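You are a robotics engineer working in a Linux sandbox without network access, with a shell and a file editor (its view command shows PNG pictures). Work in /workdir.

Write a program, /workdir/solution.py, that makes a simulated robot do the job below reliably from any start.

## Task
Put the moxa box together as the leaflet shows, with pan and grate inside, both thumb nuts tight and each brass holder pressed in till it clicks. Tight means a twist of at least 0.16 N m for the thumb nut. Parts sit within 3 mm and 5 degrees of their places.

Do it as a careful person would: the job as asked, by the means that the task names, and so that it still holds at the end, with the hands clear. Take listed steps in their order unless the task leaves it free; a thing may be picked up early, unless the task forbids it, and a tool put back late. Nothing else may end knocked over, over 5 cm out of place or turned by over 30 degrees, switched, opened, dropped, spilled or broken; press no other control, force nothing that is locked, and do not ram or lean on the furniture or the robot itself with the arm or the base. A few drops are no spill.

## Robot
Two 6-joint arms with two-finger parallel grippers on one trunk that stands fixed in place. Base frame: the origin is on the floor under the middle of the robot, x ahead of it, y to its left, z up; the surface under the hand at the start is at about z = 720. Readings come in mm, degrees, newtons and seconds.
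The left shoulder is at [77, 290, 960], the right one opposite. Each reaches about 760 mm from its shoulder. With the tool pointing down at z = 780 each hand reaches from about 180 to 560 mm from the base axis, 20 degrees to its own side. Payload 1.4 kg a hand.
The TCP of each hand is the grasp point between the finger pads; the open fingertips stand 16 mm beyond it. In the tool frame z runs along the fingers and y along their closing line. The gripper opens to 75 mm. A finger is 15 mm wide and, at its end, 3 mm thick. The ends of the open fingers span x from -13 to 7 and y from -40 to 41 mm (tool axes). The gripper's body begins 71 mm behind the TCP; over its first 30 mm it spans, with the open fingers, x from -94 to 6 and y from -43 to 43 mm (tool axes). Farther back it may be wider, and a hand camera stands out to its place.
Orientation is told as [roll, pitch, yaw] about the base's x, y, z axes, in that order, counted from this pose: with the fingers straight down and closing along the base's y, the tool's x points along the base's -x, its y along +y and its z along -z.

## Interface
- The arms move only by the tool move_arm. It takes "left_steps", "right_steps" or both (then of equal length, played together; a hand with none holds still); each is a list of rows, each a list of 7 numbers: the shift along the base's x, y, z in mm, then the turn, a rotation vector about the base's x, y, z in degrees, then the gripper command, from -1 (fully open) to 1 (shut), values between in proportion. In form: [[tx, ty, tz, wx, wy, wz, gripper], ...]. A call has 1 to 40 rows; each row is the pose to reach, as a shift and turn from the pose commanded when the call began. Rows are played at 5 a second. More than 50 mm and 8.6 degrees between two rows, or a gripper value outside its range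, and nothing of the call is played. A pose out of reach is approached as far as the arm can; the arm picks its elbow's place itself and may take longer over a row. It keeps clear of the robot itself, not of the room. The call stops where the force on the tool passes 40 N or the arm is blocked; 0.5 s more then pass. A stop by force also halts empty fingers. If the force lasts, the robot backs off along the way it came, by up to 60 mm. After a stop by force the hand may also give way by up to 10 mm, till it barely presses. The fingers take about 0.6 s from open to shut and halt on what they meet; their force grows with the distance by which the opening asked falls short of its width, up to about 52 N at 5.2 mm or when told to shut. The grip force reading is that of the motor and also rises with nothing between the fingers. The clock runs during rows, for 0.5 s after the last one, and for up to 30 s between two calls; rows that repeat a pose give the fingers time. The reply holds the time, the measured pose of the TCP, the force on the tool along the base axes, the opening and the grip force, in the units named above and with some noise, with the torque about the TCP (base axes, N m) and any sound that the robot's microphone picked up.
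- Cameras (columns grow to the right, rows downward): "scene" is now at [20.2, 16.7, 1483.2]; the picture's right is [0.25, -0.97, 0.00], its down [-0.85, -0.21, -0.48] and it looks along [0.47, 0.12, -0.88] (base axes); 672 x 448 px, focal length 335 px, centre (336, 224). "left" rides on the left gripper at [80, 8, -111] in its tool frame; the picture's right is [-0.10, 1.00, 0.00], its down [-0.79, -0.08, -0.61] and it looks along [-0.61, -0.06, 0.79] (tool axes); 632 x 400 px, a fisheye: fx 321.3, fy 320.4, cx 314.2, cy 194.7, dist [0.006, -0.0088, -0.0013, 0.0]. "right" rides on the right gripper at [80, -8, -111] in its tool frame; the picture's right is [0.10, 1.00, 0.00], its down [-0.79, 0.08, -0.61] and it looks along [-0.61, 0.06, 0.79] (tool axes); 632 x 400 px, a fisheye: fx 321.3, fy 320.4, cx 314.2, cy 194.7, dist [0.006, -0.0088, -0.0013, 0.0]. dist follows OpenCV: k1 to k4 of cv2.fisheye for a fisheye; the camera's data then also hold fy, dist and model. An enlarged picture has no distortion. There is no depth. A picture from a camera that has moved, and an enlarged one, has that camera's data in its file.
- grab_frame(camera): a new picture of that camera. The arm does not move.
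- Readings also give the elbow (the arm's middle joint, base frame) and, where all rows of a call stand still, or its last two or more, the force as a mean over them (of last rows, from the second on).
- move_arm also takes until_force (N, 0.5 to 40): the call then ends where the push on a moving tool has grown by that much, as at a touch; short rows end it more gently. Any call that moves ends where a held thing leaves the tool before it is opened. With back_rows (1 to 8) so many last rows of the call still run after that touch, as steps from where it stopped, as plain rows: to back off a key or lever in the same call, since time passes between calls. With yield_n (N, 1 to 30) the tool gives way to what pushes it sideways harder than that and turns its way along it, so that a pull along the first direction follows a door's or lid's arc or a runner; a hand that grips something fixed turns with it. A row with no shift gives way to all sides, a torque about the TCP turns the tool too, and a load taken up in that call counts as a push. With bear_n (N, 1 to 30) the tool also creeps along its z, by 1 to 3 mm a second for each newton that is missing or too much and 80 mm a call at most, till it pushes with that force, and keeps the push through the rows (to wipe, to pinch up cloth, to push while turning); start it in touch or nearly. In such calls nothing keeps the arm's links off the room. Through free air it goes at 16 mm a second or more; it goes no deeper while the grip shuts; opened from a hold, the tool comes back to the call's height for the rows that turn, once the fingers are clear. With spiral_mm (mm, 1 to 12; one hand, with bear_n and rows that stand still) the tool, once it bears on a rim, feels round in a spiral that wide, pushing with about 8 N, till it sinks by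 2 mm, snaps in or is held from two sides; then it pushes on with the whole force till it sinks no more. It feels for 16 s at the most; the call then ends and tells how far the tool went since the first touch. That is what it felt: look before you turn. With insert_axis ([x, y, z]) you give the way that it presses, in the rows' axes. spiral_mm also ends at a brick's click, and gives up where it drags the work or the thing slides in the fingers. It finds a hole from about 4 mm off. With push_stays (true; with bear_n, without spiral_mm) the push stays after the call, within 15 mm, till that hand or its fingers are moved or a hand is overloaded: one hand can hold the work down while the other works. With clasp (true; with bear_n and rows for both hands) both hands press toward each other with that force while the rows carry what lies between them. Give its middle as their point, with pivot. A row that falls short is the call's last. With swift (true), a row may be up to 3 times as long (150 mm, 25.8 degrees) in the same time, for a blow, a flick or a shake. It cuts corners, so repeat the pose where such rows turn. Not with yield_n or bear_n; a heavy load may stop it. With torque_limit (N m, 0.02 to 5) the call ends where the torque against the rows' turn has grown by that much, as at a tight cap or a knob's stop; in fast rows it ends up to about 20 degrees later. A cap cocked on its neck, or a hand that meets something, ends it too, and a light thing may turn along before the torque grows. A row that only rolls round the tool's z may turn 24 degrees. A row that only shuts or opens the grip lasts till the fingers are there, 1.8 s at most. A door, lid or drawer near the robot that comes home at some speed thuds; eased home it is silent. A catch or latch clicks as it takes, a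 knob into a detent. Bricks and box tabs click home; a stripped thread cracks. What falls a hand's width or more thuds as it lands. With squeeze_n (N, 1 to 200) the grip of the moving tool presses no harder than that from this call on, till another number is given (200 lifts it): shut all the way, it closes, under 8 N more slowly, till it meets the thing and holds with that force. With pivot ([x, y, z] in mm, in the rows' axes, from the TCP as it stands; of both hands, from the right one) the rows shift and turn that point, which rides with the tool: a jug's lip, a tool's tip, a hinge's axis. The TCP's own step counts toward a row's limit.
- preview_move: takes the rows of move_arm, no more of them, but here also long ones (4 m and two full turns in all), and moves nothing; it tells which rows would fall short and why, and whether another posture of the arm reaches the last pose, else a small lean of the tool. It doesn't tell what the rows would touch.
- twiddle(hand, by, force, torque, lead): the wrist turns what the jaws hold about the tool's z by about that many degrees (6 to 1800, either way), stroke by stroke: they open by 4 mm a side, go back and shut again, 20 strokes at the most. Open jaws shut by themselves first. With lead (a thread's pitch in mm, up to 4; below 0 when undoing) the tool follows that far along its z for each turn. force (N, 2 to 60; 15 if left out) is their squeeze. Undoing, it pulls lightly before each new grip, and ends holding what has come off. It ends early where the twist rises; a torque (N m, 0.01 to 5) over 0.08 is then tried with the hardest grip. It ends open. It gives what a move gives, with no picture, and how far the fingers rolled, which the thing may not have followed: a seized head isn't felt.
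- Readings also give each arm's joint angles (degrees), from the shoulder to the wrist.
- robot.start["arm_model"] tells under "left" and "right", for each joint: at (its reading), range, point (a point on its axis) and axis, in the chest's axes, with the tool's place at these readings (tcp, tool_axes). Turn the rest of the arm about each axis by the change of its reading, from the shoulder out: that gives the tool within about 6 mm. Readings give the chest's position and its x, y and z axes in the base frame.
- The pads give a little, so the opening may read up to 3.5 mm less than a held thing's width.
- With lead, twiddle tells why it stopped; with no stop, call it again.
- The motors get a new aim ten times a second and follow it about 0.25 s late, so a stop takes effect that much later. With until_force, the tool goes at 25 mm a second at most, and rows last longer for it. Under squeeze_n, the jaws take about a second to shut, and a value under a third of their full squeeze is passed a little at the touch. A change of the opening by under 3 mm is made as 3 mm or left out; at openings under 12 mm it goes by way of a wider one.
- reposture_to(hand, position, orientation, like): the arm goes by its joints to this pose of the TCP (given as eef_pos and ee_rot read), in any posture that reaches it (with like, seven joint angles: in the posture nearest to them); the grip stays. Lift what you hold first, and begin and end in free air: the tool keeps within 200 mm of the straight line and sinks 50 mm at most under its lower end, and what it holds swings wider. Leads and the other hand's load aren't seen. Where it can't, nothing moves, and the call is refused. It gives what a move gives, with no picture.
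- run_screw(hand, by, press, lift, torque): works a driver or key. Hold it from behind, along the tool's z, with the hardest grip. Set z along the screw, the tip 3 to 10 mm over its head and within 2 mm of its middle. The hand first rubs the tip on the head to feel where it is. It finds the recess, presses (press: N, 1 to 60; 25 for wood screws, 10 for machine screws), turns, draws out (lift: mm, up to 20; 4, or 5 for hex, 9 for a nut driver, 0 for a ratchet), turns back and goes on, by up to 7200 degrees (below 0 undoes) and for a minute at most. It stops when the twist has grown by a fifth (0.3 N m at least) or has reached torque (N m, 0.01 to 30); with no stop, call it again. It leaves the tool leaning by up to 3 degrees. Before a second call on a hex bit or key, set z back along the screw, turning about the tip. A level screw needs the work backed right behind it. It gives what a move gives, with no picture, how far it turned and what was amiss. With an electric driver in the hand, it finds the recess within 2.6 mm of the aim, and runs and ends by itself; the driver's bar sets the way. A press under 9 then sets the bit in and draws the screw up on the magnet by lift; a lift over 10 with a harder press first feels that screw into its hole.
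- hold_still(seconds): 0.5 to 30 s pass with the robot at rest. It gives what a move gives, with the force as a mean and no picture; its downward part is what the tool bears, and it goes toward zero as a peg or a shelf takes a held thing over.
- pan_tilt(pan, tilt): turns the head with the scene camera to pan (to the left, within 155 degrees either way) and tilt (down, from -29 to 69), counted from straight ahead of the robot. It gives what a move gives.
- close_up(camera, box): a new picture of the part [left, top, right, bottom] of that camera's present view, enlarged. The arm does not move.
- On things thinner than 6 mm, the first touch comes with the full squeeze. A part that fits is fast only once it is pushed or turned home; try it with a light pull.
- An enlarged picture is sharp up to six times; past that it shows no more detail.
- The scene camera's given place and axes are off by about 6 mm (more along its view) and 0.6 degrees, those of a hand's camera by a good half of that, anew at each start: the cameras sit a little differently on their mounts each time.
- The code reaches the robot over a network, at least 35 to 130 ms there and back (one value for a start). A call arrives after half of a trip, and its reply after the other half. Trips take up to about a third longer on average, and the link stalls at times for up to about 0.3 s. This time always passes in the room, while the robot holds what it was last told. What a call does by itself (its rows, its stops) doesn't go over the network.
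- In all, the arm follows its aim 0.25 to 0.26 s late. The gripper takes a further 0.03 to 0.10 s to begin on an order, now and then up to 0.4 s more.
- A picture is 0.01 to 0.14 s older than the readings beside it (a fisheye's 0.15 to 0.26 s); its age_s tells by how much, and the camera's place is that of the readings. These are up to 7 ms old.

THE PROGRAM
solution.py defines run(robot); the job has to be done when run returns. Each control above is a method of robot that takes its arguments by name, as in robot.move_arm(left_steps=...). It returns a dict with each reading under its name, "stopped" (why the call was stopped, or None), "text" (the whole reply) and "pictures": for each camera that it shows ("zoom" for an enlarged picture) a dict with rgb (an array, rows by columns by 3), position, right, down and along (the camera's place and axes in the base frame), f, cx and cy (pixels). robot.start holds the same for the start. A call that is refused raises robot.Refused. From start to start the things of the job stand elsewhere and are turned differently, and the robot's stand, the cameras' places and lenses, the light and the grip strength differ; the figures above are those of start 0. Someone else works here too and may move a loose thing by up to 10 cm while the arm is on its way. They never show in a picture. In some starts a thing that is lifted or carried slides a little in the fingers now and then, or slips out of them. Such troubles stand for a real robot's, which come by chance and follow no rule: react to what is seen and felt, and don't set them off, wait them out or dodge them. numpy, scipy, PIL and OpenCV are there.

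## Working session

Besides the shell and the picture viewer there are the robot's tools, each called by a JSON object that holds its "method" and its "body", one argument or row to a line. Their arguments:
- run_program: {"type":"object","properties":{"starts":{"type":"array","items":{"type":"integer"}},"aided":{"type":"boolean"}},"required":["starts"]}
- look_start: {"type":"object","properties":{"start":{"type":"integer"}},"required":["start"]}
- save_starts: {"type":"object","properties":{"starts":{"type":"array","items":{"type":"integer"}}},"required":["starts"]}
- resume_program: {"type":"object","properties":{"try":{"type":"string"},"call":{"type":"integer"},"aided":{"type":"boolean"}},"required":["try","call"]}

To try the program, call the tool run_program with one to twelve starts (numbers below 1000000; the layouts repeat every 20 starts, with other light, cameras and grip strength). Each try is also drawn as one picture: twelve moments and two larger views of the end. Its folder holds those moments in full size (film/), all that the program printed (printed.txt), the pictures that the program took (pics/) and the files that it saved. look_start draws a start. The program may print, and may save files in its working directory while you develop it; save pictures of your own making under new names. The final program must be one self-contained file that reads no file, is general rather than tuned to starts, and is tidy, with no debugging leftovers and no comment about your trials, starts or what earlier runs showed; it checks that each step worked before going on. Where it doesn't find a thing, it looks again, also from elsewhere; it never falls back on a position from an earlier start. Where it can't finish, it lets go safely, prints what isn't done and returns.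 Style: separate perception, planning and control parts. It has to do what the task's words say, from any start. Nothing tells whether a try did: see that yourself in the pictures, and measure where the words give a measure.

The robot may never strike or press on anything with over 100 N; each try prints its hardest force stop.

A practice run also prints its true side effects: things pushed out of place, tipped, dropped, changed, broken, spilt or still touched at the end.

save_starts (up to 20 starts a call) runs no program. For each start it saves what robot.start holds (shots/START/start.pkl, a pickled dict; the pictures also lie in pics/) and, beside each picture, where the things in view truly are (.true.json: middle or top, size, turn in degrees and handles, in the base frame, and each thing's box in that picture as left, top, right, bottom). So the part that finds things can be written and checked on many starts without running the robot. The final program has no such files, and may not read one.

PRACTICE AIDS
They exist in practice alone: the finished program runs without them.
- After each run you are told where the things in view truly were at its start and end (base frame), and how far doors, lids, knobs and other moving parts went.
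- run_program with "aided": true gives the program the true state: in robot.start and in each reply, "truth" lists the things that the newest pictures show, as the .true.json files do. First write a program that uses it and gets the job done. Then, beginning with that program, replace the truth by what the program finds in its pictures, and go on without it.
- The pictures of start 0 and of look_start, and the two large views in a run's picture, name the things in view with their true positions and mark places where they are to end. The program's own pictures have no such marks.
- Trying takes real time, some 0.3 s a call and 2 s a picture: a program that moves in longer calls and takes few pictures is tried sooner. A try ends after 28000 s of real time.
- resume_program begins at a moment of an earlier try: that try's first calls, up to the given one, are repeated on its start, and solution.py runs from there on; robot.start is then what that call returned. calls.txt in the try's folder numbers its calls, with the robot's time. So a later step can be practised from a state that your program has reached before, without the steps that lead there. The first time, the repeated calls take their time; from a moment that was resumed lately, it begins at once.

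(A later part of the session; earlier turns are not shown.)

{"method": "run_program", "body": {
  "starts": [300,301,302,305,307,308,309,311,313,315,317,318],
  "aided": true
}}

```text
start 300: the program ran to its end; ended at 1560 s after 724 calls; force stops 0; side effects: none; picture: runs/038_start300/film.png
truly, at the start (base frame, mm): ash pan middle [388.0, 340.0, 743.0], turned -90.0 degrees; ember grate middle [393.0, 500.0, 743.0], turned -90.0 degrees; moxa box lid middle [543.0, 400.0, 752.0], turned -90.0 degrees; moxa stick middle [478.0, -55.0, 779.0], turned -90.0 degrees; moxa stick middle [478.0, -118.0, 779.0], turned -90.0 degrees; moxa stick middle [478.0, -181.0, 779.0], turned -90.0 degrees; moxa stick middle [478.0, -244.0, 779.0], turned -90.0 degrees; thumb nut middle [419.0, 130.0, 743.0], turned -149.0 degrees; thumb nut middle [319.0, 183.0, 732.0], turned 91.0 degrees; brass holder middle [591.0, -44.0, 750.0], turned -35.0 degrees; brass holder middle [458.0, 60.0, 750.0], turned -62.0 degrees; brass holder middle [299.0, -14.0, 734.0], turned -72.0 degrees; brass holder middle [358.0, -338.0, 736.0], turned 113.0 degrees; moxa box work board middle [488.0, 150.0, 736.0], turned -90.0 degrees; moxa box middle [568.0, 150.0, 775.0], turned -90.0 degrees
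truly, at the end (base frame, mm): moxa box lid middle [566.0, 152.0, 812.0], turned -90.0 degrees; moxa stick middle [599.0, 111.0, 835.0], turned -58.0 degrees; moxa stick middle [599.0, 192.0, 835.0], turned -59.0 degrees; moxa stick middle [533.0, 192.0, 835.0], turned -59.0 degrees; moxa stick middle [533.0, 111.0, 835.0], turned -55.0 degrees; thumb nut middle [567.0, 72.0, 813.0], turned 176.0 degrees; thumb nut middle [568.0, 230.0, 813.0], turned -43.0 degrees; brass holder middle [599.0, 192.0, 802.0], turned -17.0 degrees; brass holder middle [599.0, 112.0, 802.0], turned -38.0 degrees; brass holder middle [533.0, 192.0, 802.0], turned 93.0 degrees; brass holder middle [533.0, 112.0, 802.0], turned 98.0 degrees
[710 t1533] pose True rest [ 0.8 -0.8  1.3] [-0.05  0.04  0.09]
[710 t1533] held moxa stick OK m0.81 n88 moved [-0.1 -0.   2.5] [ 0.4 -0.3  0. ] err[ 1.8 -2.5  1.4] tilt 0.8/1 yaw -53.0/-54.0
[710 t1533] held moxa stick OK m0.81 n88 moved [-0.1 -0.1  0. ] [ 0.1 -0.   0. ] err[ 1.8 -2.6  1.4] tilt 0.9/1 yaw -53.0/-54.0
[713 t1543] settle [-1.7  0.6 -1.4] [0.  0.2 0. ] lag [ 0.3  0.   0.8 -0.4  0.1  0.2]
[716 t1549] lower short -0.9 [-0.1 -1.7]
[720 t1554] pose True rest [ 0.7 -0.9  1. ] [-0.03  0.07  0.15]
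[721 t1554] seated moxa stick OK m0.90 n177 moved [-0.3 -0.5 -0.5] [-0.3  0.4 -0. ] err[ 2.2 -1.4  0.5] tilt 0.5/0 yaw -89.9/-55.0
[722 t1559] FILLED moxa stick
[722 t1559] CHECKPOINT 12
[724 t1559] still True moxa stick [588. 109. 836.] 0.91
[724 t1559] still True moxa stick [587. 189. 836.] 0.87
[724 t1559] still True moxa stick [521. 188. 836.] 0.94
[724 t1559] still True moxa stick [522. 108. 836.] 0.87
[724 t1559] LAST LOOK True
[724 t1559] RESULT [1, 1, 1, 1, 1, 1, 1, 1, 1, 1, 1, 1, 1]
                                                                                                                                                                                                                                                                                                                                                                                                                                                                                                                                                                                                                                                                                                                                                                                                                                                                                                                                                                                                                                                                                                                                                                                                                                                                                                                                                                                                                                                                                                                                                  .

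start 301: the program ran to its end; ended at 1460 s after 670 calls; force stops 0; side effects: none; picture: runs/038_start301/film.png
truly, at the start (base frame, mm): ash pan middle [388.0, 340.0, 743.0], turned -90.0 degrees; ember grate middle [393.0, 500.0, 743.0], turned -90.0 degrees; moxa box lid middle [543.0, 400.0, 752.0], turned -90.0 degrees; moxa stick middle [478.0, -55.0, 779.0], turned -90.0 degrees; moxa stick middle [478.0, -118.0, 779.0], turned -90.0 degrees; moxa stick middle [478.0, -181.0, 779.0], turned -90.0 degrees; moxa stick middle [478.0, -244.0, 779.0], turned -90.0 degrees; thumb nut middle [309.0, 262.0, 729.0], turned -103.0 degrees; thumb nut middle [440.0, 154.0, 743.0], turned 19.0 degrees; brass holder middle [297.0, 36.0, 734.0], turned -64.0 degrees; brass holder middle [575.0, 27.0, 750.0], turned -11.0 degrees; brass holder middle [575.0, -164.0, 750.0], turned -95.0 degrees; brass holder middle [343.0, -309.0, 734.0], turned 145.0 degrees; moxa box work board middle [488.0, 150.0, 736.0], turned -90.0 degrees; moxa box middle [568.0, 150.0, 775.0], turned -90.0 degrees
truly, at the end (base frame, mm): moxa box lid middle [566.0, 152.0, 812.0], turned -90.0 degrees; moxa stick middle [600.0, 112.0, 835.0], turned -61.0 degrees; moxa stick middle [599.0, 191.0, 835.0], turned -60.0 degrees; moxa stick middle [533.0, 192.0, 835.0], turned -60.0 degrees; moxa stick middle [533.0, 112.0, 835.0], turned -55.0 degrees; thumb nut middle [567.0, 71.0, 813.0], turned 168.0 degrees; thumb nut middle [568.0, 229.0, 813.0], turned 15.0 degrees; brass holder middle [599.0, 191.0, 802.0], turned -95.0 degrees; brass holder middle [599.0, 111.0, 802.0], turned -48.0 degrees; brass holder middle [533.0, 112.0, 802.0], turned 15.0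 degrees; brass holder middle [533.0, 192.0, 802.0], turned -101.0 degrees

[658 t1441] pose True rest [ 0.2 -0.6  0.6] [-0.11 -0.04  0.08]
[658 t1441] held moxa stick OK m0.82 n88 moved [-0.2 -0.2  1.5] [ 1.3 -1.4 -0. ] err[ 1.8 -1.6  1.2] tilt 2.2/2 yaw -51.4/-55.0
[658 t1441] held moxa stick OK m0.82 n88 moved [-0.1 -0.1  0. ] [ 0.1 -0.1 -0. ] err[ 1.7 -1.7  1.2] tilt 2.3/2 yaw -51.4/-55.0
[659 t1444] settle [0.  0.5 0.7] [-0.1 -0.1 -0.1] lag [ 0.1  0.3  0.1 -0.2 -0.2 -0.1]
[662 t1450] lower short -1.2 [-1.2 -1.4]
[666 t1455] pose True rest [-0.1 -0.2  0.5] [-0.11 -0.07  0.07]
[667 t1455] seated moxa stick OK m0.90 n174 moved [-0.4  0.6 -0.5] [-0.3  0.4 -0. ] err[ 2.  -1.5  0.5] tilt 0.5/0 yaw -89.9/-55.0
[668 t1460] FILLED moxa stick
[668 t1460] CHECKPOINT 12
[670 t1460] still True moxa stick [609. 110. 836.] 0.93
[670 t1460] still True moxa stick [610. 190. 836.] 0.9
[670 t1460] still True moxa stick [544. 191. 836.] 0.92
[670 t1460] still True moxa stick [543. 111. 836.] 0.85
[670 t1460] LAST LOOK True
[670 t1460] RESULT [1, 1, 1, 1, 1, 1, 1, 1, 1, 1, 1, 1, 1]
                                                                                                                                                                                                                                                                                                                                                                                                                                                                                                                                                                                                                                                                                                                                                                                                                                                                                                                                                                                                                                                                                                                                                                                                                                                                                                                                                                     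                                                                                                                                                                             .

start 302: the program ran to its end; ended at 1633 s after 830 calls; force stops 0; side effects: none; picture: runs/038_start302/film.png
truly, at the start (base frame, mm): ash pan middle [388.0, 390.0, 743.0], turned -90.0 degrees; ember grate middle [393.0, 550.0, 743.0], turned -90.0 degrees; moxa box lid middle [543.0, 450.0, 752.0], turned -90.0 degrees; moxa stick middle [478.0, -5.0, 779.0], turned -90.0 degrees; moxa stick middle [478.0, -68.0, 779.0], turned -90.0 degrees; moxa stick middle [478.0, -131.0, 779.0], turned -90.0 degrees; moxa stick middle [478.0, -194.0, 779.0], turned -90.0 degrees; thumb nut middle [365.0, 227.0, 743.0], turned 37.0 degrees; thumb nut middle [314.0, 210.0, 734.0], turned 30.0 degrees; brass holder middle [333.0, 46.0, 750.0], turned 117.0 degrees; brass holder middle [473.0, 39.0, 750.0], turned -29.0 degrees; brass holder middle [308.0, 128.0, 736.0], turned 8.0 degrees; brass holder middle [301.0, -229.0, 736.0], turned -21.0 degrees; moxa box work board middle [488.0, 200.0, 736.0], turned -90.0 degrees; moxa box middle [568.0, 200.0, 775.0], turned -90.0 degrees
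truly, at the end (base frame, mm): moxa box lid middle [566.0, 202.0, 812.0], turned -90.0 degrees; moxa stick middle [599.0, 162.0, 835.0], turned -63.0 degrees; moxa stick middle [600.0, 242.0, 835.0], turned -61.0 degrees; moxa stick middle [534.0, 242.0, 835.0], turned -59.0 degrees; moxa stick middle [533.0, 162.0, 835.0], turned -53.0 degrees; thumb nut middle [567.0, 122.0, 813.0], turned 19.0 degrees; thumb nut middle [567.0, 280.0, 813.0], turned -67.0 degrees; brass holder middle [599.0, 162.0, 802.0], turned 138.0 degrees; brass holder middle [599.0, 242.0, 802.0], turned 29.0 degrees; brass holder middle [533.0, 162.0, 802.0], turned 41.0 degrees; brass holder middle [533.0, 242.0, 802.0], turned 49.0 degrees
[817 t1610] pose True rest [-0.4 -1.6 -0.3] [ 0.14 -0.3  -0.21]
[817 t1610] held moxa stick OK m0.69 n71 moved [-2.   0.4  1.5] [-0.6 -2.6  0.2] err[-1.3 -1.   0.6] tilt 3.3/2 yaw -52.3/-54.0
[817 t1610] held moxa stick OK m0.71 n74 moved [-0.9  0.2  0.3] [-0.2 -0.7 -0. ] err[-2.1 -0.7  1. ] tilt 4.0/2 yaw -52.3/-54.0
[819 t1617] settle [-0.  -0.2  0.3] [-0.1  0.   0.3] lag [ 0.1  0.2  0.1 -0.3 -0.1 -0. ]
[822 t1622] lower short 0.0 [0.3 1.6]
[826 t1628] pose True rest [-0.7 -0.6 -0.6] [ 0.12 -0.3  -0.15]
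[827 t1628] seated moxa stick OK m0.80 n157 moved [-1.2  0.1 -1.4] [ 0.2 -0.1 -0. ] err[ 0.9 -1.9 -0.4] tilt 0.2/0 yaw -89.9/-53.0
[828 t1633] FILLED moxa stick
[828 t1633] CHECKPOINT 12
[830 t1633] still True moxa stick [590. 151. 836.] 0.92
[830 t1633] still True moxa stick [589. 231. 836.] 0.92
[830 t1633] still True moxa stick [523. 231. 836.] 0.86
[830 t1633] still True moxa stick [524. 151. 836.] 0.92
[830 t1633] LAST LOOK True
[830 t1633] RESULT [1, 1, 1, 1, 1, 1, 1, 1, 1, 1, 1, 1, 1]
                                                                                                                                                                                                                                                                                                                                                                                                                                                                                                                                                                                                                                                                                                                                                                                                                                                                                                                                                                                                                                                                                                                                                                                                                                                                                                                                                                                                                                                                                                                                                  .

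start 305: the program ran to its end; ended at 1907 s after 1142 calls; force stops 0; side effects: none; picture: runs/038_start305/film.png
truly, at the start (base frame, mm): ash pan middle [388.0, 340.0, 743.0], turned -90.0 degrees; ember grate middle [393.0, 500.0, 743.0], turned -90.0 degrees; moxa box lid middle [543.0, 400.0, 752.0], turned -90.0 degrees; moxa stick middle [478.0, -55.0, 779.0], turned -90.0 degrees; moxa stick middle [478.0, -118.0, 779.0], turned -90.0 degrees; moxa stick middle [478.0, -181.0, 779.0], turned -90.0 degrees; moxa stick middle [478.0, -244.0, 779.0], turned -90.0 degrees; thumb nut middle [358.0, 112.0, 743.0], turned 59.0 degrees; thumb nut middle [307.0, 172.0, 729.0], turned 169.0 degrees; brass holder middle [534.0, -2.0, 750.0], turned -143.0 degrees; brass holder middle [413.0, -185.0, 750.0], turned 102.0 degrees; brass holder middle [292.0, -103.0, 736.0], turned -165.0 degrees; brass holder middle [300.0, -281.0, 736.0], turned -2.0 degrees; moxa box work board middle [488.0, 150.0, 736.0], turned -90.0 degrees; moxa box middle [568.0, 150.0, 775.0], turned -90.0 degrees
truly, at the end (base frame, mm): ash pan middle [567.0, 149.0, 751.0], turned -90.0 degrees; ember grate middle [569.0, 150.0, 771.0], turned -90.0 degrees; moxa box lid middle [566.0, 152.0, 812.0], turned -90.0 degrees; moxa stick middle [478.0, -55.0, 779.0], turned -89.0 degrees; moxa stick middle [477.0, -118.0, 779.0], turned -85.0 degrees; moxa stick middle [478.0, -181.0, 779.0], turned -90.0 degrees; moxa stick middle [478.0, -244.0, 779.0], turned -90.0 degrees; thumb nut middle [568.0, 229.0, 813.0], turned 57.0 degrees; thumb nut middle [567.0, 71.0, 813.0], turned 70.0 degrees; brass holder middle [599.0, 111.0, 802.0], turned -142.0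 degrees; brass holder middle [600.0, 191.0, 802.0], turned 142.0 degrees; brass holder middle [292.0, -103.0, 736.0], turned -165.0 degrees; brass holder middle [534.0, 192.0, 802.0], turned 70.0 degrees
0.1  0.1] [-0.07 -0.17 -0.15]
[1080 t1826] pose True rest [ 0.6 -0.  -0.6] [-0.    0.17  0.24]
[1086 t1833] pose True rest [ 0.6 -0.3  0.3] [-0.02 -0.06  0.35]
[1089 t1840] PLAN None
[1089 t1840] MISHAP no brass holder is found where a hand can take it
[1099 t1840] survey 4 []
[1101 t1848] pose True rest [-0.8  0.9  0.3] [-0.07  0.16 -0.04]
[1105 t1854] pose True rest [-0.4 -0.  -0. ] [-0.08 -0.01  0.09]
[1112 t1863] pose True rest [ 0.4 -0.7 -0. ] [ 0.03  0.01 -0.02]
[1117 t1869] pose True rest [0.4 0.3 0.1] [ 0.17  0.21 -0.06]
[1121 t1877] pose True rest [-0.3  0.1  0. ] [-0.12 -0.17 -0.18]
[1127 t1885] pose True rest [-0.5  0.2  0.1] [-0.06 -0.13 -0.11]
[1133 t1894] pose True rest [ 0.7 -0.2 -0.5] [-0.01  0.14  0.29]
[1139 t1900] pose True rest [ 0.5 -0.   0.2] [-0.04  0.01  0.34]
[1142 t1907] PLAN None
[1142 t1907] MISHAP no brass holder is found where a hand can take it
[1142 t1907] GAVE UP brass holder
[1142 t1907] CHECKPOINT 8
[1142 t1907] RESULT [1, 1, 1, 1, 1, 1, 1, 1, 0, 0, 0, 0, 0]
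                                                                                                                                                                                                                                                                                                                                                                                                                                                                                                                                                                                                                                                                                                                                                                                                                                                                                                                                                                                                                                                                                                                                                                                                                                                                                                                                                                                                                                                                                                                                                  .

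start 307: the program ran to its end; ended at 1330 s after 599 calls; force stops 0; side effects: none; picture: runs/038_start307/film.png
truly, at the start (base frame, mm): ash pan middle [388.0, 340.0, 743.0], turned -90.0 degrees; ember grate middle [393.0, 500.0, 743.0], turned -90.0 degrees; moxa box lid middle [543.0, 400.0, 752.0], turned -90.0 degrees; moxa stick middle [478.0, -55.0, 779.0], turned -90.0 degrees; moxa stick middle [478.0, -118.0, 779.0], turned -90.0 degrees; moxa stick middle [478.0, -181.0, 779.0], turned -90.0 degrees; moxa stick middle [478.0, -244.0, 779.0], turned -90.0 degrees; thumb nut middle [434.0, 231.0, 743.0], turned 41.0 degrees; thumb nut middle [442.0, 137.0, 743.0], turned -157.0 degrees; brass holder middle [316.0, 12.0, 736.0], turned -19.0 degrees; brass holder middle [598.0, -147.0, 750.0], turned -51.0 degrees; brass holder middle [337.0, -56.0, 750.0], turned 37.0 degrees; brass holder middle [415.0, -242.0, 750.0], turned -62.0 degrees; moxa box work board middle [488.0, 150.0, 736.0], turned -90.0 degrees; moxa box middle [568.0, 150.0, 775.0], turned -90.0 degrees
truly, at the end (base frame, mm): moxa box lid middle [566.0, 152.0, 812.0], turned -90.0 degrees; moxa stick middle [599.0, 111.0, 835.0], turned -63.0 degrees; moxa stick middle [600.0, 191.0, 835.0], turned -64.0 degrees; moxa stick middle [533.0, 191.0, 835.0], turned -60.0 degrees; moxa stick middle [534.0, 112.0, 835.0], turned -51.0 degrees; thumb nut middle [567.0, 71.0, 813.0], turned 1.0 degrees; thumb nut middle [568.0, 229.0, 813.0], turned -158.0 degrees; brass holder middle [599.0, 111.0, 802.0], turned 7.0 degrees; brass holder middle [533.0, 112.0, 802.0], turned -66.0 degrees; brass holder middle [599.0, 191.0, 802.0], turned 84.0 degrees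; brass holder middle [533.0, 192.0, 802.0], turned -19.0 degrees
-0.1  0.1]
[584 t1302] pose True rest [ 0.4 -1.2  0.8] [-0.    0.03  0.09]
[584 t1302] held moxa stick OK m0.79 n78 moved [0.4 0.5 2.1] [ 0.8 -0.8  0. ] err[ 0.5 -2.1  0.8] tilt 1.3/1 yaw -49.9/-51.0
[584 t1302] held moxa stick OK m0.79 n78 moved [-0. -0.  0.] [ 0. -0. -0.] err[ 0.5 -2.1  0.9] tilt 1.3/1 yaw -49.9/-51.0
[587 t1312] settle [-1.1 -0.3 -2. ] [-0.1  0.   0.2] lag [ 0.2  0.2  0.4 -0.2  0.   0.1]
[591 t1318] lower short -1.0 [-0.4 -1.4]
[595 t1324] pose True rest [ 0.5 -1.2  0.8] [0.01 0.08 0.15]
[596 t1324] seated moxa stick OK m0.90 n180 moved [ 0.3 -0.2 -0.7] [-0.2  0.3 -0. ] err[ 0.9 -2.5  0.3] tilt 0.4/0 yaw -90.3/-51.0
[597 t1329] FILLED moxa stick
[597 t1329] CHECKPOINT 12
[599 t1329] still True moxa stick [593. 111. 836.] 0.9
[599 t1329] still True moxa stick [593. 191. 836.] 0.9
[599 t1329] still True moxa stick [527. 191. 836.] 0.89
[599 t1329] still True moxa stick [527. 111. 836.] 0.87
[599 t1329] LAST LOOK True
[599 t1329] RESULT [1, 1, 1, 1, 1, 1, 1, 1, 1, 1, 1, 1, 1]
                                                                                                                                                                                                                                                                                                                                                                                                                                                                                                                                                                                                                                                                                                                                                                                                                                                                                                                                                                                                                                                                                                                                                                                                                                                                                                                                                                              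                                                                                                                                                                    .

start 308: the program ran to its end; ended at 1377 s after 694 calls; force stops 0; side effects: none; picture: runs/038_start308/film.png
truly, at the start (base frame, mm): ash pan middle [388.0, 340.0, 743.0], turned -90.0 degrees; ember grate middle [393.0, 500.0, 743.0], turned -90.0 degrees; moxa box lid middle [543.0, 400.0, 752.0], turned -90.0 degrees; moxa stick middle [478.0, -55.0, 779.0], turned -90.0 degrees; moxa stick middle [478.0, -118.0, 779.0], turned -90.0 degrees; moxa stick middle [478.0, -181.0, 779.0], turned -90.0 degrees; moxa stick middle [478.0, -244.0, 779.0], turned -90.0 degrees; thumb nut middle [438.0, 244.0, 743.0], turned -176.0 degrees; thumb nut middle [374.0, 197.0, 743.0], turned -126.0 degrees; brass holder middle [334.0, 88.0, 750.0], turned -87.0 degrees; brass holder middle [553.0, 17.0, 750.0], turned 160.0 degrees; brass holder middle [403.0, -61.0, 750.0], turned 145.0 degrees; brass holder middle [311.0, -284.0, 736.0], turned -48.0 degrees; moxa box work board middle [488.0, 150.0, 736.0], turned -90.0 degrees; moxa box middle [568.0, 150.0, 775.0], turned -90.0 degrees
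truly, at the end (base frame, mm): moxa box lid middle [567.0, 151.0, 812.0], turned -90.0 degrees; moxa stick middle [600.0, 110.0, 835.0], turned -58.0 degrees; moxa stick middle [600.0, 190.0, 835.0], turned -62.0 degrees; moxa stick middle [534.0, 191.0, 835.0], turned -49.0 degrees; moxa stick middle [534.0, 111.0, 835.0], turned -48.0 degrees; thumb nut middle [568.0, 229.0, 813.0], turned 155.0 degrees; thumb nut middle [567.0, 71.0, 813.0], turned -151.0 degrees; brass holder middle [533.0, 111.0, 802.0], turned -66.0 degrees; brass holder middle [600.0, 191.0, 802.0], turned -170.0 degrees; brass holder middle [599.0, 111.0, 802.0], turned -173.0 degrees; brass holder middle [534.0, 191.0, 802.0], turned 30.0 degrees
.1]
[682 t1358] pose True rest [-0.3 -0.3  0.1] [-0.09  0.11  0.15]
[682 t1358] held moxa stick OK m0.79 n88 moved [0.6 0.4 1.3] [ 1.4 -1.1 -0. ] err[ 0.1 -0.5  1.4] tilt 1.6/1 yaw -47.9/-48.0
[682 t1358] held moxa stick OK m0.80 n87 moved [ 0.1  0.1 -0. ] [-0.   0.1 -0. ] err[ 0.2 -0.5  1.3] tilt 1.6/1 yaw -47.9/-48.0
[683 t1361] settle [0.6 0.2 0.6] [ 0.1  0.2 -0. ] lag [ 0.1  0.3  0.1 -0.2 -0.2 -0.1]
[686 t1366] lower short -0.4 [ 0.  -2.2]
[690 t1371] pose True rest [-0.1 -0.6  0.1] [-0.07  0.11  0.09]
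[691 t1371] seated moxa stick OK m0.89 n175 moved [-0.2  0.7 -0.7] [-0.3  0.2 -0. ] err[ 0.8 -0.3  0.3] tilt 0.4/0 yaw -89.9/-48.0
[692 t1377] FILLED moxa stick
[692 t1377] CHECKPOINT 12
[694 t1377] still True moxa stick [595. 117. 836.] 0.9
[694 t1377] still True moxa stick [596. 197. 836.] 0.93
[694 t1377] still True moxa stick [530. 198. 836.] 0.91
[694 t1377] still True moxa stick [529. 118. 836.] 0.87
[694 t1377] LAST LOOK True
[694 t1377] RESULT [1, 1, 1, 1, 1, 1, 1, 1, 1, 1, 1, 1, 1]
                                                                                                                                                                                                                                                                                                                                                                                                                                                                                                                                                                                                                                                                                                                                                                                                                                                                                                                                                                                                                                                                                                                                                                                                                                                                                                                                                                                                                                                                                                                                                  .

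start 309: the program ran to its end; ended at 1302 s after 662 calls; force stops 0; side effects: none; picture: runs/038_start309/film.png
truly, at the start (base frame, mm): ash pan middle [388.0, 340.0, 743.0], turned -90.0 degrees; ember grate middle [393.0, 500.0, 743.0], turned -90.0 degrees; moxa box lid middle [543.0, 400.0, 752.0], turned -90.0 degrees; moxa stick middle [478.0, -55.0, 779.0], turned -90.0 degrees; moxa stick middle [478.0, -118.0, 779.0], turned -90.0 degrees; moxa stick middle [478.0, -181.0, 779.0], turned -90.0 degrees; moxa stick middle [478.0, -244.0, 779.0], turned -90.0 degrees; thumb nut middle [420.0, 239.0, 743.0], turned 2.0 degrees; thumb nut middle [443.0, 137.0, 743.0], turned 149.0 degrees; brass holder middle [383.0, -15.0, 750.0], turned 136.0 degrees; brass holder middle [455.0, 67.0, 750.0], turned 157.0 degrees; brass holder middle [341.0, -156.0, 750.0], turned 25.0 degrees; brass holder middle [426.0, -271.0, 750.0], turned -89.0 degrees; moxa box work board middle [488.0, 150.0, 736.0], turned -90.0 degrees; moxa box middle [568.0, 150.0, 775.0], turned -90.0 degrees
truly, at the end (base frame, mm): moxa box lid middle [566.0, 152.0, 812.0], turned -90.0 degrees; moxa stick middle [600.0, 111.0, 835.0], turned -63.0 degrees; moxa stick middle [600.0, 191.0, 835.0], turned -61.0 degrees; moxa stick middle [533.0, 192.0, 835.0], turned -58.0 degrees; moxa stick middle [534.0, 111.0, 835.0], turned -49.0 degrees; thumb nut middle [567.0, 71.0, 813.0], turned -25.0 degrees; thumb nut middle [568.0, 229.0, 813.0], turned 145.0 degrees; brass holder middle [599.0, 112.0, 802.0], turned 171.0 degrees; brass holder middle [599.0, 192.0, 802.0], turned 173.0 degrees; brass holder middle [533.0, 192.0, 802.0], turned 69.0 degrees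; brass holder middle [533.0, 112.0, 802.0], turned -84.0 degrees
2 -0.2 -0.1]
[648 t1277] pose True rest [ 0.3 -1.   0.2] [0.09 0.02 0.14]
[648 t1277] held moxa stick OK m0.84 n84 moved [1.4 1.6 0.7] [ 1.2 -0.8  0. ] err[ 1.3 -1.6  1.2] tilt 1.6/1 yaw -48.7/-49.0
[648 t1277] held moxa stick OK m0.83 n85 moved [ 0.  0. -0.] [-0.  0. -0.] err[ 1.3 -1.5  1.2] tilt 1.5/1 yaw -48.7/-49.0
[651 t1287] settle [-0.8  0.9  0.3] [ 0.2  0.1 -0.1] lag [ 0.2  0.   0.4 -0.2 -0.2  0.1]
[654 t1292] lower short -0.8 [-0.4 -2.4]
[658 t1297] pose True rest [ 0.4 -1.2  0.1] [0.09 0.02 0.11]
[659 t1297] seated moxa stick OK m0.88 n177 moved [-0.1 -0.2 -0.7] [-0.1  0.2 -0. ] err[ 0.6 -1.   0.3] tilt 0.3/0 yaw -90.0/-49.0
[660 t1302] FILLED moxa stick
[660 t1302] CHECKPOINT 12
[662 t1302] still True moxa stick [590. 106. 836.] 0.88
[662 t1302] still True moxa stick [591. 186. 836.] 0.9
[662 t1302] still True moxa stick [525. 187. 836.] 0.84
[662 t1302] still True moxa stick [524. 107. 836.] 0.83
[662 t1302] LAST LOOK True
[662 t1302] RESULT [1, 1, 1, 1, 1, 1, 1, 1, 1, 1, 1, 1, 1]
                                                                                                                                                                                                                                                                                                                                                                                                                                                                                                                                                                                                                                                                                                                                                                                                                                                                                                                                                                                                                                                                                                                                                                                                                                                                                                                                                                              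                                                                                                                                                                    .

start 311: the program ran to its end; ended at 1387 s after 664 calls; force stops 0; side effects: none; picture: runs/038_start311/film.png
truly, at the start (base frame, mm): ash pan middle [388.0, 340.0, 743.0], turned -90.0 degrees; ember grate middle [393.0, 500.0, 743.0], turned -90.0 degrees; moxa box lid middle [543.0, 400.0, 752.0], turned -90.0 degrees; moxa stick middle [478.0, -55.0, 779.0], turned -90.0 degrees; moxa stick middle [478.0, -118.0, 779.0], turned -90.0 degrees; moxa stick middle [478.0, -181.0, 779.0], turned -90.0 degrees; moxa stick middle [478.0, -244.0, 779.0], turned -90.0 degrees; thumb nut middle [423.0, 240.0, 743.0], turned 85.0 degrees; thumb nut middle [305.0, 234.0, 732.0], turned 75.0 degrees; brass holder middle [428.0, -153.0, 750.0], turned -1.0 degrees; brass holder middle [551.0, -50.0, 750.0], turned 56.0 degrees; brass holder middle [458.0, 34.0, 750.0], turned 96.0 degrees; brass holder middle [335.0, -246.0, 750.0], turned 141.0 degrees; moxa box work board middle [488.0, 150.0, 736.0], turned -90.0 degrees
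truly, at the end (base frame, mm): moxa box lid middle [566.0, 152.0, 812.0], turned -90.0 degrees; moxa stick middle [600.0, 112.0, 835.0], turned -87.0 degrees; moxa stick middle [600.0, 191.0, 835.0], turned -61.0 degrees; moxa stick middle [534.0, 191.0, 835.0], turned -59.0 degrees; moxa stick middle [534.0, 112.0, 835.0], turned -48.0 degrees; thumb nut middle [567.0, 71.0, 813.0], turned 44.0 degrees; thumb nut middle [568.0, 229.0, 813.0], turned 173.0 degrees; brass holder middle [599.0, 192.0, 802.0], turned 29.0 degrees; brass holder middle [533.0, 192.0, 802.0], turned 50.0 degrees; brass holder middle [599.0, 112.0, 802.0], turned 127.0 degrees; brass holder middle [533.0, 112.0, 802.0], turned 171.0 degrees
1]
[651 t1363] pose True rest [-0.6 -0.4  0.8] [-0.03  0.13  0.21]
[651 t1363] held moxa stick OK m0.79 n88 moved [2.6 2.2 3.8] [ 1.  -0.7 -0.4] err[ 2.2 -1.1  0.5] tilt 1.2/1 yaw -47.2/-48.0
[651 t1363] held moxa stick OK m0.79 n88 moved [ 0.  0. -0.] [-0.   0.1 -0. ] err[ 2.3 -1.1  0.5] tilt 1.1/1 yaw -47.2/-48.0
[653 t1371] settle [ 0.1 -0.2 -0.3] [-0.1 -0.2  0.4] lag [ 0.1  0.4 -0.  -0.1 -0.1 -0. ]
[656 t1376] lower short -0.8 [-0.6 -2.1]
[660 t1381] pose True rest [-0.4 -0.9  0.6] [-0.04  0.14  0.17]
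[661 t1381] seated moxa stick OK m0.90 n175 moved [-0.1  0.5 -0.6] [-0.2  0.3 -0. ] err[ 0.8 -1.5  0.4] tilt 0.4/0 yaw -90.0/-48.0
[662 t1386] FILLED moxa stick
[662 t1386] CHECKPOINT 12
[664 t1386] still True moxa stick [584. 102. 836.] 0.89
[664 t1386] still True moxa stick [585. 182. 836.] 0.92
[664 t1386] still True moxa stick [519. 182. 836.] 0.91
[664 t1386] still True moxa stick [518. 102. 836.] 0.84
[664 t1386] LAST LOOK True
[664 t1386] RESULT [1, 1, 1, 1, 1, 1, 1, 1, 1, 1, 1, 1, 1]
                                                                                                                                                                                                                                                                                                                                                                                                                                                                                                                                                                                                                                                                                                                                                                                                                                                                                                                                                                                                                                                                                                                                                                                                                                                                                                                                                                                                                                                                                                                                                  .

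start 313: the program ran to its end; ended at 1320 s after 631 calls; force stops 0; side effects: none; picture: runs/038_start313/film.png
truly, at the start (base frame, mm): ash pan middle [290.0, 111.0, 737.0], turned 72.0 degrees; ember grate middle [393.0, 500.0, 743.0], turned -90.0 degrees; moxa box lid middle [543.0, 400.0, 752.0], turned -90.0 degrees; moxa stick middle [478.0, -55.0, 779.0], turned -90.0 degrees; moxa stick middle [478.0, -118.0, 779.0], turned -90.0 degrees; moxa stick middle [478.0, -181.0, 779.0], turned -90.0 degrees; moxa stick middle [478.0, -244.0, 779.0], turned -90.0 degrees; thumb nut middle [302.0, 231.0, 729.0], turned -71.0 degrees; thumb nut middle [425.0, 134.0, 743.0], turned -112.0 degrees; brass holder middle [551.0, -145.0, 750.0], turned 179.0 degrees; brass holder middle [457.0, 65.0, 750.0], turned 100.0 degrees; brass holder middle [305.0, -210.0, 736.0], turned -167.0 degrees; brass holder middle [357.0, -310.0, 734.0], turned -23.0 degrees
truly, at the end (base frame, mm): moxa box lid middle [566.0, 151.0, 812.0], turned -90.0 degrees; moxa stick middle [600.0, 110.0, 835.0], turned -67.0 degrees; moxa stick middle [600.0, 190.0, 835.0], turned -66.0 degrees; moxa stick middle [533.0, 191.0, 835.0], turned -55.0 degrees; moxa stick middle [533.0, 110.0, 835.0], turned -55.0 degrees; thumb nut middle [567.0, 70.0, 813.0], turned -166.0 degrees; thumb nut middle [567.0, 228.0, 813.0], turned -117.0 degrees; brass holder middle [533.0, 191.0, 802.0], turned 127.0 degrees; brass holder middle [599.0, 111.0, 802.0], turned 111.0 degrees; brass holder middle [599.0, 191.0, 802.0], turned -128.0 degrees; brass holder middle [533.0, 111.0, 802.0], turned 71.0 degrees
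17 t1294] pose True rest [ 1.  -0.5  0.6] [-0.02  0.06  0.18]
[617 t1294] held moxa stick OK m0.83 n94 moved [-0.  -0.1  1. ] [ 0.9 -0.7  0. ] err[ 2.1 -1.3  1.5] tilt 0.8/0 yaw -53.1/-55.0
[617 t1294] held moxa stick OK m0.83 n94 moved [-0.  -0.1  0. ] [ 0.1 -0.  -0. ] err[ 2.1 -1.3  1.6] tilt 0.8/0 yaw -53.1/-55.0
[620 t1304] settle [-0.4  1.8 -0.2] [ 0.2 -0.   0.1] lag [ 0.3 -0.5  1.5 -0.9 -0.1 -0.2]
[623 t1309] lower short -0.4 [-0.7 -1.7]
[627 t1314] pose True rest [ 0.9 -0.5  0.5] [-0.01  0.05  0.19]
[628 t1314] seated moxa stick OK m0.84 n163 moved [-0.5 -0.3 -0.6] [-0.3  0.4 -0. ] err[ 2.1 -0.3  0.4] tilt 0.5/0 yaw -89.9/-55.0
[629 t1320] FILLED moxa stick
[629 t1320] CHECKPOINT 12
[631 t1320] still True moxa stick [601. 102. 836.] 0.93
[631 t1320] still True moxa stick [600. 182. 836.] 0.9
[631 t1320] still True moxa stick [534. 182. 836.] 0.94
[631 t1320] still True moxa stick [535. 102. 836.] 0.88
[631 t1320] LAST LOOK True
[631 t1320] RESULT [1, 1, 1, 1, 1, 1, 1, 1, 1, 1, 1, 1, 1]
                                                                                                                                                                                                                                                                                                                                                                                                                                                                                                                                                                                                                                                                                                                                                                                                                                                                                                                                                                                                                                                                                                                                                                                                                                                                                                                                                                                                                                                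                                                                                                  .

start 315: the program ran to its end; ended at 1303 s after 628 calls; force stops 0; side effects: none; picture: runs/038_start315/film.png
truly, at the start (base frame, mm): ash pan middle [388.0, 340.0, 743.0], turned -90.0 degrees; ember grate middle [393.0, 500.0, 743.0], turned -90.0 degrees; moxa box lid middle [543.0, 400.0, 752.0], turned -90.0 degrees; moxa stick middle [478.0, -55.0, 779.0], turned -90.0 degrees; moxa stick middle [478.0, -118.0, 779.0], turned -90.0 degrees; moxa stick middle [478.0, -181.0, 779.0], turned -90.0 degrees; moxa stick middle [478.0, -244.0, 779.0], turned -90.0 degrees; thumb nut middle [431.0, 185.0, 743.0], turned 76.0 degrees; thumb nut middle [331.0, 204.0, 743.0], turned 55.0 degrees; brass holder middle [344.0, 62.0, 750.0], turned 38.0 degrees; brass holder middle [530.0, -215.0, 750.0], turned -68.0 degrees; brass holder middle [552.0, 12.0, 750.0], turned -85.0 degrees; brass holder middle [362.0, -253.0, 750.0], turned 155.0 degrees; moxa box work board middle [488.0, 150.0, 736.0], turned -90.0 degrees; moxa box middle [568.0, 150.0, 775.0], turned -90.0 degrees
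truly, at the end (base frame, mm): moxa box lid middle [567.0, 151.0, 812.0], turned -90.0 degrees; moxa stick middle [600.0, 111.0, 835.0], turned -64.0 degrees; moxa stick middle [600.0, 191.0, 835.0], turned -62.0 degrees; moxa stick middle [534.0, 191.0, 835.0], turned -56.0 degrees; moxa stick middle [534.0, 111.0, 835.0], turned -59.0 degrees; thumb nut middle [568.0, 229.0, 813.0], turned 71.0 degrees; thumb nut middle [567.0, 71.0, 813.0], turned -15.0 degrees; brass holder middle [599.0, 111.0, 802.0], turned 54.0 degrees; brass holder middle [533.0, 112.0, 802.0], turned -125.0 degrees; brass holder middle [600.0, 191.0, 802.0], turned -113.0 degrees; brass holder middle [534.0, 192.0, 802.0], turned -179.0 degrees
]
[615 t1283] pose True rest [-0.  -0.5  0.3] [0.   0.06 0.22]
[615 t1283] held moxa stick OK m0.78 n84 moved [0.6 0.3 1.1] [ 1.6 -1.3  0.1] err[ 0.4 -1.5  1.1] tilt 1.8/1 yaw -58.4/-59.0
[616 t1283] held moxa stick OK m0.84 n156 moved [ 0.4  0.7 -0.2] [-0.5  0.1  0.1] err[ 0.8 -0.9  0.9] tilt 1.3/1 yaw -58.3/-59.0
[617 t1287] settle [-0.3  0.2 -1.1] [-0.1  0.1  0.3] lag [ 0.1  0.3  0.1 -0.2 -0.2 -0.1]
[620 t1293] lower short -1.8 [-0.5 -1.4]
[624 t1298] pose True rest [ 0.1 -0.7  0.1] [ 0.07 -0.02  0.11]
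[625 t1298] seated moxa stick OK m0.82 n169 moved [-0.3  0.1 -1.2] [-0.2  0.2 -0. ] err[ 0.7 -0.9 -0.2] tilt 0.3/0 yaw -90.1/-59.0
[626 t1303] FILLED moxa stick
[626 t1303] CHECKPOINT 12
[628 t1303] still True moxa stick [599. 115. 836.] 0.92
[628 t1303] still True moxa stick [600. 195. 836.] 0.91
[628 t1303] still True moxa stick [534. 195. 836.] 0.91
[628 t1303] still True moxa stick [533. 115. 836.] 0.86
[628 t1303] LAST LOOK True
[628 t1303] RESULT [1, 1, 1, 1, 1, 1, 1, 1, 1, 1, 1, 1, 1]
                                                                                                                                                                                                                                                                                                                                                                                                                                                                                                                                                                                                                                                                                                                                                                                                                                                                                                                                                                                                                                                                                                                                                                                                                                                                                                                                                                                                                                                                                                                                                  .

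start 317: the program ran to its end; ended at 1480 s after 683 calls; force stops 0; side effects: none; picture: runs/038_start317/film.png
truly, at the start (base frame, mm): ash pan middle [388.0, 240.0, 743.0], turned -90.0 degrees; ember grate middle [393.0, 400.0, 743.0], turned -90.0 degrees; moxa box lid middle [543.0, 300.0, 752.0], turned -90.0 degrees; moxa stick middle [478.0, -155.0, 779.0], turned -90.0 degrees; moxa stick middle [478.0, -218.0, 779.0], turned -90.0 degrees; moxa stick middle [478.0, -281.0, 779.0], turned -90.0 degrees; moxa stick middle [478.0, -344.0, 779.0], turned -90.0 degrees; thumb nut middle [301.0, 16.0, 732.0], turned -75.0 degrees; thumb nut middle [314.0, 105.0, 729.0], turned 171.0 degrees; brass holder middle [288.0, -162.0, 734.0], turned 92.0 degrees; brass holder middle [391.0, -175.0, 750.0], turned -111.0 degrees; brass holder middle [427.0, -67.0, 750.0], turned 168.0 degrees; brass holder middle [336.0, -358.0, 750.0], turned 124.0 degrees; moxa box work board middle [488.0, 50.0, 736.0], turned -90.0 degrees
truly, at the end (base frame, mm): moxa box lid middle [566.0, 51.0, 812.0], turned -90.0 degrees; moxa stick middle [600.0, 10.0, 835.0], turned -80.0 degrees; moxa stick middle [600.0, 90.0, 835.0], turned -61.0 degrees; moxa stick middle [534.0, 91.0, 835.0], turned -41.0 degrees; moxa stick middle [534.0, 11.0, 835.0], turned -50.0 degrees; thumb nut middle [568.0, 129.0, 813.0], turned 67.0 degrees; thumb nut middle [567.0, -29.0, 813.0], turned 121.0 degrees; brass holder middle [533.0, 11.0, 802.0], turned -36.0 degrees; brass holder middle [599.0, 91.0, 802.0], turned -75.0 degrees; brass holder middle [599.0, 11.0, 802.0], turned -166.0 degrees; brass holder middle [533.0, 91.0, 802.0], turned 115.0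 degrees
-0.1]
[668 t1453] pose True rest [ 0.2 -0.   0.3] [-0.01  0.03  0.19]
[668 t1453] held moxa stick OK m0.83 n81 moved [0.4 0.3 2. ] [ 0.1 -0.   0. ] err[ 1.3 -0.   0.1] tilt 0.4/0 yaw -49.8/-50.0
[669 t1453] held moxa stick OK m0.80 n155 moved [-0.1  0.   0.1] [-0. -0.  0.] err[ 1.2 -0.   0.3] tilt 0.4/0 yaw -49.8/-50.0
[672 t1463] settle [ 0.1  0.4 -0.2] [-0.  -0.1  0.1] lag [ 0.2  0.2  0.1  0.  -0.1 -0.1]
[675 t1469] lower short -1.3 [-0.7 -1.1]
[679 t1474] pose True rest [0.1 0.  0.1] [-0.08  0.05  0.14]
[680 t1474] seated moxa stick OK m0.87 n168 moved [ 0.5  0.4 -1.2] [-0.2  0.5  0. ] err[ 1.2 -0.5 -0.2] tilt 0.5/0 yaw -90.2/-50.0
[681 t1480] FILLED moxa stick
[681 t1480] CHECKPOINT 12
[683 t1480] still True moxa stick [605.  25. 836.] 0.9
[683 t1480] still True moxa stick [606. 105. 836.] 0.87
[683 t1480] still True moxa stick [540. 105. 836.] 0.87
[683 t1480] still True moxa stick [539.  25. 836.] 0.81
[683 t1480] LAST LOOK True
[683 t1480] RESULT [1, 1, 1, 1, 1, 1, 1, 1, 1, 1, 1, 1, 1]
                                                                                                                                                                                                                                                                                                                                                                                                                                                                                                                                                                                                                                                                                                                                                                                                                                                                                                                                                                                                                                                                                                                                                                                                                                                                                                                                                                                                                                       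                                                                                                           .

start 318: the program ran to its end; ended at 1399 s after 641 calls; force stops 0; side effects: none; picture: runs/038_start318/film.png
truly, at the start (base frame, mm): ash pan middle [388.0, 340.0, 743.0], turned -90.0 degrees; ember grate middle [393.0, 500.0, 743.0], turned -90.0 degrees; moxa box lid middle [543.0, 400.0, 752.0], turned -90.0 degrees; moxa stick middle [478.0, -55.0, 779.0], turned -90.0 degrees; moxa stick middle [478.0, -118.0, 779.0], turned -90.0 degrees; moxa stick middle [478.0, -181.0, 779.0], turned -90.0 degrees; moxa stick middle [478.0, -244.0, 779.0], turned -90.0 degrees; thumb nut middle [337.0, 117.0, 743.0], turned -73.0 degrees; thumb nut middle [400.0, 194.0, 743.0], turned 66.0 degrees; brass holder middle [244.0, -72.0, 734.0], turned -114.0 degrees; brass holder middle [265.0, -238.0, 736.0], turned -15.0 degrees; brass holder middle [557.0, -140.0, 750.0], turned 13.0 degrees; brass holder middle [349.0, -337.0, 736.0], turned 60.0 degrees; moxa box work board middle [488.0, 150.0, 736.0], turned -90.0 degrees; moxa box middle [568.0, 150.0, 775.0], turned -90.0 degrees
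truly, at the end (base frame, mm): moxa box lid middle [566.0, 152.0, 812.0], turned -90.0 degrees; moxa stick middle [599.0, 111.0, 835.0], turned -67.0 degrees; moxa stick middle [599.0, 191.0, 835.0], turned -65.0 degrees; moxa stick middle [534.0, 192.0, 835.0], turned -60.0 degrees; moxa stick middle [533.0, 112.0, 835.0], turned -48.0 degrees; thumb nut middle [567.0, 71.0, 813.0], turned -84.0 degrees; thumb nut middle [567.0, 229.0, 813.0], turned 42.0 degrees; brass holder middle [599.0, 192.0, 802.0], turned -55.0 degrees; brass holder middle [533.0, 192.0, 802.0], turned -83.0 degrees; brass holder middle [599.0, 112.0, 802.0], turned -38.0 degrees; brass holder middle [533.0, 112.0, 802.0], turned 52.0 degrees
626 t1373] pose True rest [ 1.1 -1.4  0.7] [-0.05  0.06 -0.01]
[626 t1373] held moxa stick OK m0.84 n86 moved [1.4 1.1 2.1] [ 1.  -1.4 -0.1] err[ 1.1 -1.2  0.7] tilt 1.6/2 yaw -47.1/-48.0
[627 t1373] held moxa stick OK m0.83 n147 moved [-0.1  0.2  0.1] [-0.1 -0.1  0. ] err[ 1.  -1.   0.7] tilt 1.6/2 yaw -47.0/-48.0
[630 t1383] settle [-0.4 -0.4 -1.7] [-0.  -0.1  0.1] lag [ 0.2  0.1  0.7 -0.7 -0.3 -0.1]
[633 t1389] lower short -0.8 [-0.5 -1.8]
[637 t1394] pose True rest [ 1.  -1.4  0.5] [-0.01  0.04  0.05]
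[638 t1394] seated moxa stick OK m0.88 n169 moved [-0.5 -0.2 -0.9] [-0.2  0.4 -0. ] err[ 0.8 -1.9  0.1] tilt 0.4/0 yaw -90.2/-48.0
[639 t1399] FILLED moxa stick
[639 t1399] CHECKPOINT 12
[641 t1399] still True moxa stick [595.  98. 836.] 0.87
[641 t1399] still True moxa stick [596. 178. 836.] 0.87
[641 t1399] still True moxa stick [530. 179. 836.] 0.89
[641 t1399] still True moxa stick [529.  99. 836.] 0.89
[641 t1399] LAST LOOK True
[641 t1399] RESULT [1, 1, 1, 1, 1, 1, 1, 1, 1, 1, 1, 1, 1]
                                                                                                                                                                                                                                                                                                                                                                                                                                                                                                                                                                                                                                                                                                                                                                                                                                                                                                                                                                                                                                                                                                                                                                                                                                                                                                                                                                                                                                                                                                                                                  .
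```

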